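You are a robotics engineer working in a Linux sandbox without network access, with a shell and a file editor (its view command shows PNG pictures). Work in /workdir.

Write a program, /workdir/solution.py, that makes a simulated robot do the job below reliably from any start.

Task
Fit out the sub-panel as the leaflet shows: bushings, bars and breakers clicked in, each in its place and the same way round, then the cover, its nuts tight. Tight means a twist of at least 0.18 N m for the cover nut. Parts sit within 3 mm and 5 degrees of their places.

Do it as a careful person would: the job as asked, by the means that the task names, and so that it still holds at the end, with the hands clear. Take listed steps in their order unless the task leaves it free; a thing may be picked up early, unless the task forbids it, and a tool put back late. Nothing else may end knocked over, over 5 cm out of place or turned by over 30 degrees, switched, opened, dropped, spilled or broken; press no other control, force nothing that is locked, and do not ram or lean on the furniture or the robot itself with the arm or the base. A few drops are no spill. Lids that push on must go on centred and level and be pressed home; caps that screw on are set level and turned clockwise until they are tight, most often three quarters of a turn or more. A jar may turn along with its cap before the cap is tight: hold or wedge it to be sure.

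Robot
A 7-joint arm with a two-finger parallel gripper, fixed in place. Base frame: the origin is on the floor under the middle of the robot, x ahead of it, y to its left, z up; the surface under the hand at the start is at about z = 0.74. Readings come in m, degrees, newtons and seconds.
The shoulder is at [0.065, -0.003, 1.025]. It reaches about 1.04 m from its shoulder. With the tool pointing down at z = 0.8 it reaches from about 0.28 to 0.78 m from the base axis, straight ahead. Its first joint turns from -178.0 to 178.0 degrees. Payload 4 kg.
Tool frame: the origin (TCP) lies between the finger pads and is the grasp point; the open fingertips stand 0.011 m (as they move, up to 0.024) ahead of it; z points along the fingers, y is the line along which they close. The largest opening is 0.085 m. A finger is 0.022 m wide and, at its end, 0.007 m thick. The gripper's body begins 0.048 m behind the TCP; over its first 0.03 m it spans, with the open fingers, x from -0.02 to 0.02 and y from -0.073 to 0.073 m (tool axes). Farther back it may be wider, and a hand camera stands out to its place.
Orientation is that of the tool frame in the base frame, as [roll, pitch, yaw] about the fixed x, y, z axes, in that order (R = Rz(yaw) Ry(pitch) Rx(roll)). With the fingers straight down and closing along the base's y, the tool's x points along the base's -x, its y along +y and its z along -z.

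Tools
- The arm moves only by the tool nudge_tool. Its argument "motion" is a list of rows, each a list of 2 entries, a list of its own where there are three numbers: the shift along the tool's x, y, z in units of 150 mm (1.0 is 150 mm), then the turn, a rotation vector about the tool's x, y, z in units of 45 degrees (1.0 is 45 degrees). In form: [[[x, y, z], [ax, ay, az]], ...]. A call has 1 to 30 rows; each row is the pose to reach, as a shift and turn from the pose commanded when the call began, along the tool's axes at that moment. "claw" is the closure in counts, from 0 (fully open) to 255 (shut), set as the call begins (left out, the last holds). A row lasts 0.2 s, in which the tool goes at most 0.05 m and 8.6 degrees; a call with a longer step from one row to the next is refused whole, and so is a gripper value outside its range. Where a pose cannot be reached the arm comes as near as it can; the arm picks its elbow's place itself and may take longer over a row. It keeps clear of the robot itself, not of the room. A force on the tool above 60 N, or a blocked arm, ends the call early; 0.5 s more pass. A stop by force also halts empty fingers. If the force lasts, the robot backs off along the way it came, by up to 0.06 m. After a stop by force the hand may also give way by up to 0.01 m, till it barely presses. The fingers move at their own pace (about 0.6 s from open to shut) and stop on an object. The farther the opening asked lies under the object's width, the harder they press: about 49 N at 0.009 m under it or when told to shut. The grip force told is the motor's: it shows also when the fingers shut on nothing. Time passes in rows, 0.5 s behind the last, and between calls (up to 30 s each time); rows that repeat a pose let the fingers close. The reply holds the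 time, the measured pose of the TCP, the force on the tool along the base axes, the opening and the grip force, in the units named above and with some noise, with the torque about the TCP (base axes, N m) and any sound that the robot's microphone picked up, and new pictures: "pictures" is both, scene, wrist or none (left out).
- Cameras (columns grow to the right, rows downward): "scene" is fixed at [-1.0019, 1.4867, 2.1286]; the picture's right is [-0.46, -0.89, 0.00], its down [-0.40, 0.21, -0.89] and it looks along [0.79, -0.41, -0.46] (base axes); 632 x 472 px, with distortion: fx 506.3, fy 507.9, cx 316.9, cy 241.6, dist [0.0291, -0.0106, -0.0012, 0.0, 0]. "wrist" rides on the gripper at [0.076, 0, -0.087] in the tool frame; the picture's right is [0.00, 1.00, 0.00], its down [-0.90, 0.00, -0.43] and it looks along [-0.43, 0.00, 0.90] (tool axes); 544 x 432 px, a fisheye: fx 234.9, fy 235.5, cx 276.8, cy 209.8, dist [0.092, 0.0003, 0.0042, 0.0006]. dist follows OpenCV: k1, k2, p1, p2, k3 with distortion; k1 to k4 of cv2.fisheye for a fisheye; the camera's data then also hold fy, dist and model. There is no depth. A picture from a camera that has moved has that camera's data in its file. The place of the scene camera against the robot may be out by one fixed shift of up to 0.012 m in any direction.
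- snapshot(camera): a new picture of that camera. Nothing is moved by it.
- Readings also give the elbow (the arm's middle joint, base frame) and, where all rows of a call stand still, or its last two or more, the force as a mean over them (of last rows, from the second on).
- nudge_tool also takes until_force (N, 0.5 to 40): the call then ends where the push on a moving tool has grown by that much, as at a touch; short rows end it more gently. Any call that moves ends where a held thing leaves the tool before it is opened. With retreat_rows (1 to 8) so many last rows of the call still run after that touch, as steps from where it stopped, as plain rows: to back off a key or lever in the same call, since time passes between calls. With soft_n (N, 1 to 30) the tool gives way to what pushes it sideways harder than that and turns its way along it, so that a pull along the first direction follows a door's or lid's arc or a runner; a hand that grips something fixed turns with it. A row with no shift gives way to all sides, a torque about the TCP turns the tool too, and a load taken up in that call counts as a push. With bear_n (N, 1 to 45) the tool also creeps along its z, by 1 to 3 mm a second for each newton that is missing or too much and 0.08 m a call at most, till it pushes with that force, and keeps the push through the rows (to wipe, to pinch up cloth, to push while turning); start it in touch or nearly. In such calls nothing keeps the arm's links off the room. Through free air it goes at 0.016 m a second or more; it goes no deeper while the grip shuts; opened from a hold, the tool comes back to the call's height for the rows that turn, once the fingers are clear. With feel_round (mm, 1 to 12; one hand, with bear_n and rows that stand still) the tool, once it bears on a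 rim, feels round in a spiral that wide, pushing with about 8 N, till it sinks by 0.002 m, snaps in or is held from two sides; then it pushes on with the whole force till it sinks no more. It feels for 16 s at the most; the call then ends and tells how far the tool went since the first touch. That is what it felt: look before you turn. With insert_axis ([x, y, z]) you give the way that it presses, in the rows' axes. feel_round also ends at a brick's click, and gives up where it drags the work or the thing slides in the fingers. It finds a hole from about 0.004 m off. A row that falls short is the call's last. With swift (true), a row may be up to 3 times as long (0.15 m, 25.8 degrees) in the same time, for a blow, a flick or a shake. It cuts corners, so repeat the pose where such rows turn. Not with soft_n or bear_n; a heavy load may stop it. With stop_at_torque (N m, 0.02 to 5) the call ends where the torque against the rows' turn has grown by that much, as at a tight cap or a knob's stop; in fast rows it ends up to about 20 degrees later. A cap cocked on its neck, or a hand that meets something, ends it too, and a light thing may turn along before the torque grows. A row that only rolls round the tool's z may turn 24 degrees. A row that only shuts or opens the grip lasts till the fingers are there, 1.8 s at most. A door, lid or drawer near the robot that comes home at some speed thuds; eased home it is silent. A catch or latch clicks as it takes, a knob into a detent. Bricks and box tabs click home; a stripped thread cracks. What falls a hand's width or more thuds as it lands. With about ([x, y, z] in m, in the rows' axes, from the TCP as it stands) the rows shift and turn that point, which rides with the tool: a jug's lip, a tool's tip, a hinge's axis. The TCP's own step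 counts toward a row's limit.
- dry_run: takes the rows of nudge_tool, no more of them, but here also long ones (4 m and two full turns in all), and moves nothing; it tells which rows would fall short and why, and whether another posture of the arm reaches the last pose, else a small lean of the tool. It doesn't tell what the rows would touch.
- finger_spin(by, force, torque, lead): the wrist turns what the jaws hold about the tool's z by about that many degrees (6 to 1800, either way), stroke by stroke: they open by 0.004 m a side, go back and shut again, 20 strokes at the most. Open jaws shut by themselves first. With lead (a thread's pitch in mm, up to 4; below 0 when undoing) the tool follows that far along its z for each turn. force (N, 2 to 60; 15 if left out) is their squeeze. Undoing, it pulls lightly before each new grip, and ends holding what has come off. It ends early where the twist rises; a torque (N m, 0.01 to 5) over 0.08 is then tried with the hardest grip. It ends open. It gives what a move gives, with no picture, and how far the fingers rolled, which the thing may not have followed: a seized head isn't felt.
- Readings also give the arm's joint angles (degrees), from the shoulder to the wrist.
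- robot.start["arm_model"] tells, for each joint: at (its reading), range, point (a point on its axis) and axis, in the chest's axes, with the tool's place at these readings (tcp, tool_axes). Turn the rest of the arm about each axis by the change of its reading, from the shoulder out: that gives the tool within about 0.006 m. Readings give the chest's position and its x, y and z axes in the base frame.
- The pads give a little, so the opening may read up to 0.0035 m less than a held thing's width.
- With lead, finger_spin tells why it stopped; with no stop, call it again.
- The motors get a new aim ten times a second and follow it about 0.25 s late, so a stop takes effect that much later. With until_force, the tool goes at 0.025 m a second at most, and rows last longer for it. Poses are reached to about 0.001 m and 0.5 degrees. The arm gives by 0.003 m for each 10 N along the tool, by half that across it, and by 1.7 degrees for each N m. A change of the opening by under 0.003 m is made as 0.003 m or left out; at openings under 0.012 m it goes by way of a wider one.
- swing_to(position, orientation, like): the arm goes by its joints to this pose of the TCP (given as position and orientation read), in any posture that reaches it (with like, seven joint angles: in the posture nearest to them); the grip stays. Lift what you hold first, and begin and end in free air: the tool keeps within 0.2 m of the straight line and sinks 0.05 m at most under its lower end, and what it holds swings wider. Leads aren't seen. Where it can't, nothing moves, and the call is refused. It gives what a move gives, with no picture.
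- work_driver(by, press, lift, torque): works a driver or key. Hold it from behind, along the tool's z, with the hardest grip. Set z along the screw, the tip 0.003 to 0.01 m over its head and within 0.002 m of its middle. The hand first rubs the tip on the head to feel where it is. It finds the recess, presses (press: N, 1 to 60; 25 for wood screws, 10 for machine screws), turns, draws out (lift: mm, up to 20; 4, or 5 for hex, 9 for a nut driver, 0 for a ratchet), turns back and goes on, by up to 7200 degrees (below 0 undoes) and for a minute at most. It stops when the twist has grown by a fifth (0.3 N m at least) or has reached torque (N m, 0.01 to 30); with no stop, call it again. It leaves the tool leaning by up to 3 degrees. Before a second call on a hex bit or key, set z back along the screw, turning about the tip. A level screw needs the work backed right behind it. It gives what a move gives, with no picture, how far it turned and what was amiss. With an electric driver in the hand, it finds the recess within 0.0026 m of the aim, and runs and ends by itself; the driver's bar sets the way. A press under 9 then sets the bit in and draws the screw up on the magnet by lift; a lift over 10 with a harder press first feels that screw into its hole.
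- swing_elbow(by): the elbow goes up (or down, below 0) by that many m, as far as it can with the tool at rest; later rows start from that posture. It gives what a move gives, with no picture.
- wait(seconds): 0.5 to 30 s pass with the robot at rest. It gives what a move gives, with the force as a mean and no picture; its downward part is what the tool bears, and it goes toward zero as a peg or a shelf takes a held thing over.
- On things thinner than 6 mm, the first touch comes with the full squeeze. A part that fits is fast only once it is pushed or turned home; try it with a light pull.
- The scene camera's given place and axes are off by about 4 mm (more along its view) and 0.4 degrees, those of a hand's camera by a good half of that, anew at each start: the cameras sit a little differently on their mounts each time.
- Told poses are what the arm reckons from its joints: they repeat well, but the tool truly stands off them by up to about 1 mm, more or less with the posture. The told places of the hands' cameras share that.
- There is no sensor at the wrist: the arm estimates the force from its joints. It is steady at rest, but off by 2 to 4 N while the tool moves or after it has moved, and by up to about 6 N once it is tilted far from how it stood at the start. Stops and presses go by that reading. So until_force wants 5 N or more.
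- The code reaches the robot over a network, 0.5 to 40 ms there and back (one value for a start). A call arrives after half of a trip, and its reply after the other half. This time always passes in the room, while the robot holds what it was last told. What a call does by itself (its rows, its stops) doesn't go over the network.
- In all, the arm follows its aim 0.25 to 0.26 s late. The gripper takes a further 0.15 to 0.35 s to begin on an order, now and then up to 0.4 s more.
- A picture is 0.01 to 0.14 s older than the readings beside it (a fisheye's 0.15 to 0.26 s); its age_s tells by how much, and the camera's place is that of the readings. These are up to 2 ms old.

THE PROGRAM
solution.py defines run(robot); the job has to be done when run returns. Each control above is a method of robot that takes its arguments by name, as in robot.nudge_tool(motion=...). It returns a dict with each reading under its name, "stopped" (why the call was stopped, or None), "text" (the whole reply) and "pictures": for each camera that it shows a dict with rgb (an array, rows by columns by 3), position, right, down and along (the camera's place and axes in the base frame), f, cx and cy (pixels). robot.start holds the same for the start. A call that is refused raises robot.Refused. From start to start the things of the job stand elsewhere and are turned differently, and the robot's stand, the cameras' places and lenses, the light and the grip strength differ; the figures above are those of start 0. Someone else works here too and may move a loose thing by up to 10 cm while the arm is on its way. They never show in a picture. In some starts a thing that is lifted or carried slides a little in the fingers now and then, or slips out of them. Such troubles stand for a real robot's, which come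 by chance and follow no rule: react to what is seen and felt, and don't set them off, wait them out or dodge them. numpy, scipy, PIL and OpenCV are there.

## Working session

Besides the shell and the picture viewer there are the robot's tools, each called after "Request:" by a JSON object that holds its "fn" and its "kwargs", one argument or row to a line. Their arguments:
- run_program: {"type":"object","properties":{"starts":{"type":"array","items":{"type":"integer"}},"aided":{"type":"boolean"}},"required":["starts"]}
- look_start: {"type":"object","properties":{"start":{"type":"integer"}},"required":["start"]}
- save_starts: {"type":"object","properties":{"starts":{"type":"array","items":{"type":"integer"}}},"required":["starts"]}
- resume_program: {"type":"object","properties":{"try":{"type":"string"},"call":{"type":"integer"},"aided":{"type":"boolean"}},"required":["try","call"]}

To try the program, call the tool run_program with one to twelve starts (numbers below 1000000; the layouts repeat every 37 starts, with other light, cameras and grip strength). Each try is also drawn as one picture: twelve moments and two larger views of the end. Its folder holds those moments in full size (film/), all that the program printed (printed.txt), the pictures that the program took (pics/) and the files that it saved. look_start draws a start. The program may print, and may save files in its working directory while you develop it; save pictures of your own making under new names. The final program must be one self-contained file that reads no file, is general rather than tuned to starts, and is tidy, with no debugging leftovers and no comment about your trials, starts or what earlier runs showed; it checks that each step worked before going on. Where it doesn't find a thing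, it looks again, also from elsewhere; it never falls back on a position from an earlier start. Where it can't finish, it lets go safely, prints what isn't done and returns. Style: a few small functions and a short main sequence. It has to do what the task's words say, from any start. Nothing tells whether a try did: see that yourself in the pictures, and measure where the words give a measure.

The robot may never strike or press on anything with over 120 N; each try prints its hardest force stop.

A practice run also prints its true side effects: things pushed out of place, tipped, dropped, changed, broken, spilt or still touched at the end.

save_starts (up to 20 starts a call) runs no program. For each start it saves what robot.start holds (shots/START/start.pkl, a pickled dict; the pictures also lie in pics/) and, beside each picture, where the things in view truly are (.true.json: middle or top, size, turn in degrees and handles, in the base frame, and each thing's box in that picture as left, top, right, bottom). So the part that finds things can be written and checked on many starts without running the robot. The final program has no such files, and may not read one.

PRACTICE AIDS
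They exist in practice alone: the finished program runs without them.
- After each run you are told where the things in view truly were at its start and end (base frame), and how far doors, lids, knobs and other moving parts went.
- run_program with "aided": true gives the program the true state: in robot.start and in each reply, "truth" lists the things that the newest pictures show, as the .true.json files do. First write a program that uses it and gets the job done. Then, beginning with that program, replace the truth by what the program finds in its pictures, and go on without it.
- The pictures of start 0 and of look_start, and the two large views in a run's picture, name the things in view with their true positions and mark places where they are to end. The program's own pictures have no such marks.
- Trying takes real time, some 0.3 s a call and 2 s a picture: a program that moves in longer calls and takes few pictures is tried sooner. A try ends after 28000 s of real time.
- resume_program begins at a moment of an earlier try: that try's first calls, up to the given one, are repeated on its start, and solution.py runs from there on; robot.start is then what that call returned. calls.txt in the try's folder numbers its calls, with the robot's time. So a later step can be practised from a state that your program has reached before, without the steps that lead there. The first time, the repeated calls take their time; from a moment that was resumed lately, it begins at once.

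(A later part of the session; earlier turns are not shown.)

Request:
{"fn": "run_program", "kwargs": {
  "starts": [1,2,3,4,6,7,8,9,10,12],
  "aided": true
}}

```text
start 1: the program ran to its end; ended at 70 s after 22 calls; force stops 0; side effects: none; picture: runs/008_start1/film.png
truly, at the start (base frame, m): sub-panel can middle [0.608, 0.07, 0.781], turned -80.0 degrees; panel cover middle [0.557, 0.466, 0.769], turned 32.0 degrees; double breaker middle [0.508, -0.203, 0.787], turned -90.0 degrees; lighting breaker middle [0.617, -0.299, 0.787], turned -137.0 degrees; cover nut middle [0.395, 0.458, 0.753], turned -80.0 degrees; arc fault breaker middle [0.615, -0.121, 0.787], turned -90.0 degrees; outlet breaker middle [0.634, -0.395, 0.756], turned -90.0 degrees; lighting breaker middle [0.508, -0.127, 0.787], turned -90.0 degrees; cable bushing middle [0.412, -0.305, 0.764], turned -90.0 degrees; outlet breaker middle [0.615, -0.173, 0.787], turned -90.0 degrees; arc fault breaker middle [0.71, -0.232, 0.756], turned 0.0 degrees; ground bar middle [0.48, -0.303, 0.756], turned -90.0 degrees; neutral bar middle [0.436, -0.238, 0.752], turned 67.0 degrees; cable bushing middle [0.529, -0.394, 0.753], turned 129.0 degrees; cable bushing middle [0.388, -0.251, 0.759], turned -8.0 degrees; cover nut middle [0.413, 0.352, 0.753], turned -135.0 degrees
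truly, at the end (base frame, m): sub-panel can middle [0.608, 0.07, 0.781], turned -80.0 degrees; panel cover middle [0.557, 0.466, 0.769], turned 32.0 degrees; double breaker middle [0.508, -0.203, 0.787], turned -90.0 degrees; lighting breaker middle [0.617, -0.299, 0.787], turned -137.0 degrees; cover nut middle [0.395, 0.458, 0.753], turned -80.0 degrees; arc fault breaker middle [0.615, -0.121, 0.787], turned -90.0 degrees; outlet breaker middle [0.634, -0.395, 0.756], turned -90.0 degrees; lighting breaker middle [0.508, -0.127, 0.787], turned -90.0 degrees; cable bushing middle [0.412, -0.305, 0.764], turned -90.0 degrees; outlet breaker middle [0.615, -0.173, 0.787], turned -90.0 degrees; arc fault breaker middle [0.71, -0.232, 0.756], turned 0.0 degrees; ground bar middle [0.48, -0.303, 0.756], turned -90.0 degrees; neutral bar middle [0.436, -0.238, 0.752], turned 67.0 degrees; cable bushing middle [0.529, -0.394, 0.753], turned 129.0 degrees; cable bushing middle [0.388, -0.251, 0.759], turned -8.0 degrees; cover nut middle [0.413, 0.352, 0.753], turned -135.0 degrees

start 2: the program ran to its end; ended at 67 s after 22 calls; force stops 0; side effects: none; picture: runs/008_start2/film.png
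truly, at the start (base frame, m): sub-panel can middle [0.488, 0.521, 0.781], turned -47.0 degrees; panel cover middle [0.195, 0.745, 0.767], turned 30.0 degrees; double breaker middle [0.609, 0.251, 0.787], turned -45.0 degrees; lighting breaker middle [0.803, 0.358, 0.752], turned -134.0 degrees; cover nut middle [0.069, 0.642, 0.753], turned -45.0 degrees; arc fault breaker middle [0.626, 0.385, 0.787], turned -45.0 degrees; outlet breaker middle [0.774, 0.238, 0.787], turned -45.0 degrees; lighting breaker middle [0.555, 0.305, 0.787], turned -45.0 degrees; cable bushing middle [0.613, 0.111, 0.764], turned -45.0 degrees; outlet breaker middle [0.832, 0.174, 0.752], turned -9.0 degrees; arc fault breaker middle [0.737, 0.275, 0.787], turned -45.0 degrees; ground bar middle [0.66, 0.161, 0.756], turned -45.0 degrees; neutral bar middle [0.711, 0.191, 0.752], turned 6.0 degrees; cable bushing middle [0.5, 0.224, 0.764], turned -45.0 degrees; cable bushing middle [0.556, 0.168, 0.764], turned -45.0 degrees; cover nut middle [-0.006, 0.686, 0.747], turned -64.0 degrees
truly, at the end (base frame, m): sub-panel can middle [0.488, 0.521, 0.781], turned -47.0 degrees; panel cover middle [0.195, 0.745, 0.767], turned 30.0 degrees; lighting breaker middle [0.803, 0.358, 0.752], turned -134.0 degrees; cover nut middle [0.069, 0.642, 0.753], turned -45.0 degrees; arc fault breaker middle [0.626, 0.385, 0.787], turned -45.0 degrees; outlet breaker middle [0.774, 0.238, 0.787], turned -45.0 degrees; cable bushing middle [0.613, 0.111, 0.764], turned -45.0 degrees; outlet breaker middle [0.832, 0.174, 0.752], turned -9.0 degrees; ground bar middle [0.66, 0.161, 0.756], turned -45.0 degrees; neutral bar middle [0.711, 0.191, 0.752], turned 6.0 degrees; cable bushing middle [0.556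, 0.168, 0.764], turned -45.0 degrees; cover nut middle [-0.006, 0.686, 0.747], turned -64.0 degrees; cover nut middle [0.107, 0.582, 0.754], turned -117.0 degrees; cover nut middle [0.199, 0.488, 0.754], turned -101.0 degrees; sub-panel leaflet middle [0.668, 0.765, 0.873], turned -38.0 degrees; breaker board middle [0.633, 0.244, 0.748], turned -45.0 degrees

start 3: the program ran to its end; ended at 67 s after 22 calls; force stops 0; side effects: none; picture: runs/008_start3/film.png
truly, at the start (base frame, m): sub-panel can middle [0.52, 0.471, 0.781], turned -38.0 degrees; panel cover middle [0.225, 0.709, 0.767], turned -146.0 degrees; double breaker middle [0.644, 0.216, 0.787], turned -45.0 degrees; lighting breaker middle [0.77, 0.37, 0.756], turned 22.0 degrees; cover nut middle [0.057, 0.636, 0.75], turned 150.0 degrees; arc fault breaker middle [0.662, 0.349, 0.787], turned -45.0 degrees; outlet breaker middle [0.8, 0.109, 0.78], turned -35.0 degrees; lighting breaker middle [0.59, 0.27, 0.787], turned -45.0 degrees; cable bushing middle [0.648, 0.076, 0.764], turned -45.0 degrees; outlet breaker middle [0.699, 0.313, 0.787], turned -45.0 degrees; arc fault breaker middle [0.865, 0.308, 0.752], turned -171.0 degrees; ground bar middle [0.695, 0.125, 0.756], turned -45.0 degrees; neutral bar middle [0.734, 0.164, 0.756], turned -45.0 degrees; cable bushing middle [0.535, 0.189, 0.764], turned -45.0 degrees; cable bushing middle [0.592, 0.132, 0.764], turned -45.0 degrees; cover nut middle [0.189, 0.519, 0.753], turned -46.0 degrees
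truly, at the end (base frame, m): sub-panel can middle [0.52, 0.471, 0.781], turned -38.0 degrees; panel cover middle [0.225, 0.709, 0.767], turned -146.0 degrees; double breaker middle [0.644, 0.216, 0.787], turned -45.0 degrees; lighting breaker middle [0.77, 0.37, 0.756], turned 22.0 degrees; cover nut middle [0.057, 0.636, 0.75], turned 150.0 degrees; arc fault breaker middle [0.662, 0.349, 0.787], turned -45.0 degrees; outlet breaker middle [0.8, 0.109, 0.78], turned -35.0 degrees; lighting breaker middle [0.59, 0.27, 0.787], turned -45.0 degrees; cable bushing middle [0.648, 0.076, 0.764], turned -45.0 degrees; outlet breaker middle [0.699, 0.313, 0.787], turned -45.0 degrees; arc fault breaker middle [0.865, 0.308, 0.752], turned -171.0 degrees; ground bar middle [0.695, 0.125, 0.756], turned -45.0 degrees; cable bushing middle [0.535, 0.189, 0.764], turned -45.0 degrees; cable bushing middle [0.592, 0.132, 0.764], turned -45.0 degrees; cover nut middle [0.189, 0.519, 0.753], turned -46.0 degrees; cover nut middle [0.147, 0.562, 0.753], turned -46.0 degrees

start 4: the program ran to its end; ended at 69 s after 22 calls; force stops 0; side effects: none; picture: runs/008_start4/film.png
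truly, at the start (base frame, m): sub-panel can middle [0.516, 0.48, 0.781], turned -49.0 degrees; panel cover middle [0.252, 0.723, 0.769], turned -17.0 degrees; double breaker middle [0.644, 0.216, 0.787], turned -45.0 degrees; lighting breaker middle [0.725, 0.297, 0.786], turned -112.0 degrees; cover nut middle [0.105, 0.607, 0.753], turned -45.0 degrees; arc fault breaker middle [0.662, 0.349, 0.787], turned -45.0 degrees; outlet breaker middle [0.809, 0.202, 0.787], turned -45.0 degrees; lighting breaker middle [0.521, 0.219, 0.786], turned 142.0 degrees; cable bushing middle [0.613, 0.084, 0.759], turned 121.0 degrees; outlet breaker middle [0.919, 0.169, 0.752], turned -68.0 degrees; arc fault breaker middle [0.772, 0.239, 0.787], turned -45.0 degrees; ground bar middle [0.695, 0.125, 0.756], turned -45.0 degrees; neutral bar middle [0.742, 0.188, 0.752], turned -46.0 degrees; cable bushing middle [0.763, 0.069, 0.753], turned -77.0 degrees; cable bushing middle [0.592, 0.132, 0.764], turned -45.0 degrees; cover nut middle [0.189, 0.522, 0.753], turned -45.0 degrees
truly, at the end (base frame, m): sub-panel can middle [0.516, 0.48, 0.781], turned -49.0 degrees; panel cover middle [0.252, 0.723, 0.769], turned -17.0 degrees; double breaker middle [0.644, 0.216, 0.787], turned -45.0 degrees; lighting breaker middle [0.725, 0.297, 0.786], turned -112.0 degrees; cover nut middle [0.105, 0.607, 0.753], turned -45.0 degrees; arc fault breaker middle [0.662, 0.349, 0.787], turned -45.0 degrees; outlet breaker middle [0.809, 0.202, 0.787], turned -45.0 degrees; lighting breaker middle [0.521, 0.219, 0.786], turned 142.0 degrees; cable bushing middle [0.613, 0.084, 0.759], turned 121.0 degrees; outlet breaker middle [0.919, 0.169, 0.752], turned -68.0 degrees; arc fault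 breaker middle [0.772, 0.239, 0.787], turned -45.0 degrees; ground bar middle [0.695, 0.125, 0.756], turned -45.0 degrees; cable bushing middle [0.592, 0.132, 0.764], turned -45.0 degrees; cover nut middle [0.189, 0.522, 0.753], turned -45.0 degrees; cover nut middle [0.136, 0.55, 0.754], turned 141.0 degrees; cover nut middle [0.039, 0.648, 0.747], turned -72.0 degrees

start 6: the program ran to its end; ended at 68 s after 22 calls; force stops 0; side effects: none; picture: runs/008_start6/film.png
truly, at the start (base frame, m): sub-panel can middle [0.679, 0.117, 0.781], turned -90.0 degrees; panel cover middle [0.707, 0.444, 0.769], turned -14.0 degrees; double breaker middle [0.608, -0.153, 0.787], turned -90.0 degrees; lighting breaker middle [0.812, -0.208, 0.752], turned -33.0 degrees; cover nut middle [0.502, 0.569, 0.747], turned 45.0 degrees; arc fault breaker middle [0.715, -0.071, 0.787], turned -90.0 degrees; outlet breaker middle [0.633, -0.35, 0.752], turned 111.0 degrees; lighting breaker middle [0.608, -0.077, 0.787], turned -90.0 degrees; cable bushing middle [0.523, -0.22, 0.759], turned -146.0 degrees; outlet breaker middle [0.715, -0.123, 0.787], turned -90.0 degrees; arc fault breaker middle [0.515, -0.29, 0.786], turned 96.0 degrees; ground bar middle [0.58, -0.253, 0.756], turned -90.0 degrees; neutral bar middle [0.632, -0.267, 0.752], turned 127.0 degrees; cable bushing middle [0.537, -0.064, 0.76], turned -153.0 degrees; cable bushing middle [0.512, -0.175, 0.764], turned -90.0 degrees; cover nut middle [0.522, 0.37, 0.753], turned -90.0 degrees
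truly, at the end (base frame, m): sub-panel can middle [0.679, 0.117, 0.781], turned -90.0 degrees; panel cover middle [0.707, 0.444, 0.769], turned -14.0 degrees; double breaker middle [0.608, -0.153, 0.787], turned -90.0 degrees; lighting breaker middle [0.812, -0.208, 0.752], turned -33.0 degrees; cover nut middle [0.502, 0.569, 0.747], turned 45.0 degrees; arc fault breaker middle [0.715, -0.071, 0.787], turned -90.0 degrees; outlet breaker middle [0.633, -0.35, 0.752], turned 111.0 degrees; lighting breaker middle [0.608, -0.077, 0.787], turned -90.0 degrees; cable bushing middle [0.523, -0.22, 0.759], turned -146.0 degrees; outlet breaker middle [0.715, -0.123, 0.787], turned -90.0 degrees; arc fault breaker middle [0.515, -0.29, 0.786], turned 96.0 degrees; ground bar middle [0.58, -0.253, 0.756], turned -90.0 degrees; neutral bar middle [0.632, -0.267, 0.752], turned 127.0 degrees; cable bushing middle [0.537, -0.064, 0.76], turned -153.0 degrees; cable bushing middle [0.512, -0.175, 0.764], turned -90.0 degrees; cover nut middle [0.522, 0.37, 0.753], turned -90.0 degrees

start 7: the program ran to its end; ended at 69 s after 22 calls; force stops 0; side effects: none; picture: runs/008_start7/film.png
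truly, at the start (base frame, m): sub-panel can middle [0.59, 0.121, 0.781], turned -93.0 degrees; panel cover middle [0.579, 0.493, 0.769], turned 114.0 degrees; double breaker middle [0.508, -0.153, 0.787], turned -90.0 degrees; lighting breaker middle [0.615, -0.175, 0.787], turned -90.0 degrees; cover nut middle [0.42, 0.515, 0.753], turned -79.0 degrees; arc fault breaker middle [0.615, -0.071, 0.787], turned -90.0 degrees; outlet breaker middle [0.569, -0.347, 0.756], turned -90.0 degrees; lighting breaker middle [0.508, -0.077, 0.787], turned -90.0 degrees; cable bushing middle [0.701, -0.123, 0.753], turned -140.0 degrees; outlet breaker middle [0.615, -0.123, 0.787], turned -90.0 degrees; arc fault breaker middle [0.615, -0.227, 0.787], turned -90.0 degrees; ground bar middle [0.449, -0.258, 0.752], turned -138.0 degrees; neutral bar middle [0.535, -0.253, 0.756], turned -90.0 degrees; cable bushing middle [0.412, -0.095, 0.764], turned -90.0 degrees; cable bushing middle [0.387, -0.201, 0.76], turned -168.0 degrees; cover nut middle [0.444, 0.397, 0.753], turned -79.0 degrees
truly, at the end (base frame, m): sub-panel can middle [0.59, 0.121, 0.781], turned -93.0 degrees; panel cover middle [0.579, 0.493, 0.769], turned 114.0 degrees; double breaker middle [0.508, -0.153, 0.787], turned -90.0 degrees; lighting breaker middle [0.615, -0.175, 0.787], turned -90.0 degrees; cover nut middle [0.42, 0.515, 0.753], turned -79.0 degrees; arc fault breaker middle [0.615, -0.071, 0.787], turned -90.0 degrees; outlet breaker middle [0.569, -0.347, 0.756], turned -90.0 degrees; lighting breaker middle [0.508, -0.077, 0.787], turned -90.0 degrees; cable bushing middle [0.701, -0.123, 0.753], turned -140.0 degrees; outlet breaker middle [0.615, -0.123, 0.787], turned -90.0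 degrees; arc fault breaker middle [0.615, -0.227, 0.787], turned -90.0 degrees; ground bar middle [0.449, -0.258, 0.752], turned -138.0 degrees; neutral bar middle [0.535, -0.253, 0.756], turned -90.0 degrees; cable bushing middle [0.412, -0.095, 0.764], turned -90.0 degrees; cable bushing middle [0.387, -0.201, 0.76], turned -168.0 degrees; cover nut middle [0.444, 0.397, 0.753], turned -79.0 degrees

start 8: the program ran to its end; ended at 66 s after 21 calls; force stops 0; side effects: none; picture: runs/008_start8/film.png
truly, at the start (base frame, m): sub-panel can middle [0.574, 0.119, 0.781], turned -99.0 degrees; panel cover middle [0.56, 0.521, 0.766], turned -153.0 degrees; double breaker middle [0.508, -0.153, 0.787], turned -90.0 degrees; lighting breaker middle [0.728, -0.2, 0.752], turned 173.0 degrees; cover nut middle [0.403, 0.505, 0.753], turned -90.0 degrees; arc fault breaker middle [0.615, -0.071, 0.787], turned -90.0 degrees; outlet breaker middle [0.576, -0.359, 0.752], turned 119.0 degrees; lighting breaker middle [0.406, -0.355, 0.752], turned 101.0 degrees; cable bushing middle [0.412, -0.255, 0.764], turned -90.0 degrees; outlet breaker middle [0.615, -0.123, 0.787], turned -90.0 degrees; arc fault breaker middle [0.615, -0.227, 0.787], turned -90.0 degrees; ground bar middle [0.471, -0.227, 0.752], turned -57.0 degrees; neutral bar middle [0.535, -0.253, 0.756], turned -90.0 degrees; cable bushing middle [0.434, -0.128, 0.759], turned 154.0 degrees; cable bushing middle [0.412, -0.175, 0.764], turned -90.0 degrees; cover nut middle [0.403, 0.385, 0.753], turned -90.0 degrees
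truly, at the end (base frame, m): sub-panel can middle [0.574, 0.119, 0.781], turned -99.0 degrees; panel cover middle [0.56, 0.521, 0.766], turned -153.0 degrees; double breaker middle [0.508, -0.153, 0.787], turned -90.0 degrees; lighting breaker middle [0.728, -0.2, 0.752], turned 173.0 degrees; cover nut middle [0.403, 0.505, 0.753], turned -90.0 degrees; arc fault breaker middle [0.615, -0.071, 0.787], turned -90.0 degrees; outlet breaker middle [0.576, -0.359, 0.752], turned 119.0 degrees; lighting breaker middle [0.406, -0.355, 0.752], turned 101.0 degrees; cable bushing middle [0.412, -0.255, 0.764], turned -90.0 degrees; outlet breaker middle [0.615, -0.123, 0.787], turned -90.0 degrees; arc fault breaker middle [0.615, -0.227, 0.787], turned -90.0 degrees; ground bar middle [0.471, -0.227, 0.752], turned -57.0 degrees; neutral bar middle [0.535, -0.253, 0.756], turned -90.0 degrees; cable bushing middle [0.434, -0.128, 0.759], turned 154.0 degrees; cable bushing middle [0.412, -0.175, 0.764], turned -90.0 degrees; cover nut middle [0.403, 0.385, 0.753], turned -90.0 degrees

start 9: the program ran to its end; ended at 66 s after 22 calls; force stops 0; side effects: none; picture: runs/008_start9/film.png
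truly, at the start (base frame, m): sub-panel can middle [0.451, 0.47, 0.781], turned 44.0 degrees; panel cover middle [0.23, 0.678, 0.769], turned -20.0 degrees; double breaker middle [0.573, 0.216, 0.787], turned -45.0 degrees; lighting breaker middle [0.665, 0.276, 0.787], turned -45.0 degrees; cover nut middle [-0.018, 0.641, 0.747], turned -149.0 degrees; arc fault breaker middle [0.591, 0.349, 0.787], turned -45.0 degrees; outlet breaker middle [0.738, 0.202, 0.787], turned -45.0 degrees; lighting breaker middle [0.52, 0.27, 0.787], turned -45.0 degrees; cable bushing middle [0.555, 0.102, 0.759], turned 28.0 degrees; outlet breaker middle [0.628, 0.313, 0.787], turned -45.0 degrees; arc fault breaker middle [0.701, 0.239, 0.787], turned -45.0 degrees; ground bar middle [0.632, 0.115, 0.752], turned -48.0 degrees; neutral bar middle [0.663, 0.164, 0.756], turned -45.0 degrees; cable bushing middle [0.435, 0.183, 0.76], turned -142.0 degrees; cable bushing middle [0.783, 0.313, 0.753], turned 143.0 degrees; cover nut middle [0.032, 0.605, 0.753], turned -156.0 degrees
truly, at the end (base frame, m): sub-panel can middle [0.451, 0.47, 0.781], turned 44.0 degrees; panel cover middle [0.23, 0.678, 0.769], turned -20.0 degrees; lighting breaker middle [0.665, 0.276, 0.787], turned -45.0 degrees; cover nut middle [-0.018, 0.641, 0.747], turned -149.0 degrees; arc fault breaker middle [0.591, 0.349, 0.787], turned -45.0 degrees; outlet breaker middle [0.738, 0.202, 0.787], turned -45.0 degrees; outlet breaker middle [0.628, 0.313, 0.787], turned -45.0 degrees; arc fault breaker middle [0.701, 0.239, 0.787], turned -45.0 degrees; ground bar middle [0.632, 0.115, 0.752], turned -48.0 degrees; neutral bar middle [0.663, 0.164, 0.756], turned -45.0 degrees; cable bushing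 middle [0.435, 0.183, 0.76], turned -142.0 degrees; cable bushing middle [0.783, 0.313, 0.753], turned 143.0 degrees; cover nut middle [0.032, 0.605, 0.753], turned -156.0 degrees; cover nut middle [0.1, 0.508, 0.753], turned -5.0 degrees; cover nut middle [0.167, 0.465, 0.753], turned -43.0 degrees; sub-panel leaflet middle [0.614, 0.737, 0.873], turned -58.0 degrees

start 10: the program ran to its end; ended at 66 s after 22 calls; force stops 0; side effects: none; picture: runs/008_start10/film.png
truly, at the start (base frame, m): sub-panel can middle [0.438, 0.467, 0.781], turned -52.0 degrees; panel cover middle [0.196, 0.644, 0.769], turned -48.0 degrees; double breaker middle [0.573, 0.216, 0.787], turned -45.0 degrees; lighting breaker middle [0.665, 0.276, 0.787], turned -45.0 degrees; cover nut middle [0.005, 0.615, 0.753], turned -116.0 degrees; arc fault breaker middle [0.591, 0.349, 0.787], turned -45.0 degrees; outlet breaker middle [0.765, 0.133, 0.756], turned -45.0 degrees; lighting breaker middle [0.52, 0.269, 0.787], turned -45.0 degrees; cable bushing middle [0.618, 0.064, 0.76], turned -128.0 degrees; outlet breaker middle [0.628, 0.313, 0.787], turned -45.0 degrees; arc fault breaker middle [0.778, 0.302, 0.752], turned 41.0 degrees; ground bar middle [0.624, 0.125, 0.756], turned -45.0 degrees; neutral bar middle [0.663, 0.164, 0.756], turned -45.0 degrees; cable bushing middle [0.493, 0.166, 0.759], turned 47.0 degrees; cable bushing middle [0.534, 0.099, 0.759], turned -79.0 degrees; cover nut middle [0.104, 0.519, 0.753], turned -48.0 degrees
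truly, at the end (base frame, m): sub-panel can middle [0.438, 0.467, 0.781], turned -52.0 degrees; panel cover middle [0.196, 0.644, 0.769], turned -48.0 degrees; double breaker middle [0.573, 0.216, 0.787], turned -45.0 degrees; lighting breaker middle [0.665, 0.276, 0.787], turned -45.0 degrees; cover nut middle [0.005, 0.615, 0.753], turned -116.0 degrees; arc fault breaker middle [0.591, 0.349, 0.787], turned -45.0 degrees; outlet breaker middle [0.765, 0.133, 0.756], turned -45.0 degrees; lighting breaker middle [0.52, 0.269, 0.787], turned -45.0 degrees; cable bushing middle [0.618, 0.064, 0.76], turned -128.0 degrees; outlet breaker middle [0.628, 0.313, 0.787], turned -45.0 degrees; arc fault breaker middle [0.778, 0.302, 0.752], turned 41.0 degrees; ground bar middle [0.624, 0.125, 0.756], turned -45.0 degrees; neutral bar middle [0.663, 0.164, 0.756], turned -45.0 degrees; cable bushing middle [0.493, 0.166, 0.759], turned 47.0 degrees; cable bushing middle [0.534, 0.099, 0.759], turned -79.0 degrees; cover nut middle [0.104, 0.519, 0.753], turned -48.0 degrees

start 12: the program ran to its end; ended at 69 s after 22 calls; force stops 0; side effects: none; picture: runs/008_start12/film.png
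truly, at the start (base frame, m): sub-panel can middle [0.613, 0.152, 0.781], turned -89.0 degrees; panel cover middle [0.589, 0.504, 0.766], turned 4.0 degrees; double breaker middle [0.719, -0.177, 0.765], turned -26.0 degrees; lighting breaker middle [0.615, -0.125, 0.787], turned -90.0 degrees; cover nut middle [0.394, 0.618, 0.747], turned 96.0 degrees; arc fault breaker middle [0.615, -0.021, 0.787], turned -90.0 degrees; outlet breaker middle [0.403, -0.32, 0.752], turned -24.0 degrees; lighting breaker middle [0.508, -0.027, 0.787], turned -90.0 degrees; cable bushing middle [0.428, -0.182, 0.759], turned 49.0 degrees; outlet breaker middle [0.541, -0.293, 0.756], turned -86.0 degrees; arc fault breaker middle [0.615, -0.177, 0.787], turned -90.0 degrees; ground bar middle [0.48, -0.203, 0.756], turned -90.0 degrees; neutral bar middle [0.533, -0.161, 0.752], turned -41.0 degrees; cable bushing middle [0.395, -0.018, 0.759], turned -99.0 degrees; cable bushing middle [0.412, -0.125, 0.764], turned -90.0 degrees; cover nut middle [0.407, 0.424, 0.753], turned -94.0 degrees
truly, at the end (base frame, m): sub-panel can middle [0.613, 0.152, 0.781], turned -89.0 degrees; panel cover middle [0.589, 0.504, 0.766], turned 4.0 degrees; double breaker middle [0.719, -0.177, 0.765], turned -26.0 degrees; lighting breaker middle [0.615, -0.125, 0.787], turned -90.0 degrees; cover nut middle [0.394, 0.618, 0.747], turned 96.0 degrees; arc fault breaker middle [0.615, -0.021, 0.787], turned -90.0 degrees; outlet breaker middle [0.403, -0.32, 0.752], turned -24.0 degrees; lighting breaker middle [0.508, -0.027, 0.787], turned -90.0 degrees; cable bushing middle [0.428, -0.182, 0.759], turned 49.0 degrees; outlet breaker middle [0.541, -0.293, 0.756], turned -86.0 degrees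; arc fault breaker middle [0.615, -0.177, 0.787], turned -90.0 degrees; ground bar middle [0.48, -0.203, 0.756], turned -90.0 degrees; neutral bar middle [0.533, -0.161, 0.752], turned -41.0 degrees; cable bushing middle [0.395, -0.018, 0.759], turned -99.0 degrees; cable bushing middle [0.412, -0.125, 0.764], turned -90.0 degrees; cover nut middle [0.407, 0.424, 0.753], turned -94.0 degrees
```

```bash
cd /workdir; cat runs/008*/printed.txt
```

```text
(no output)
```

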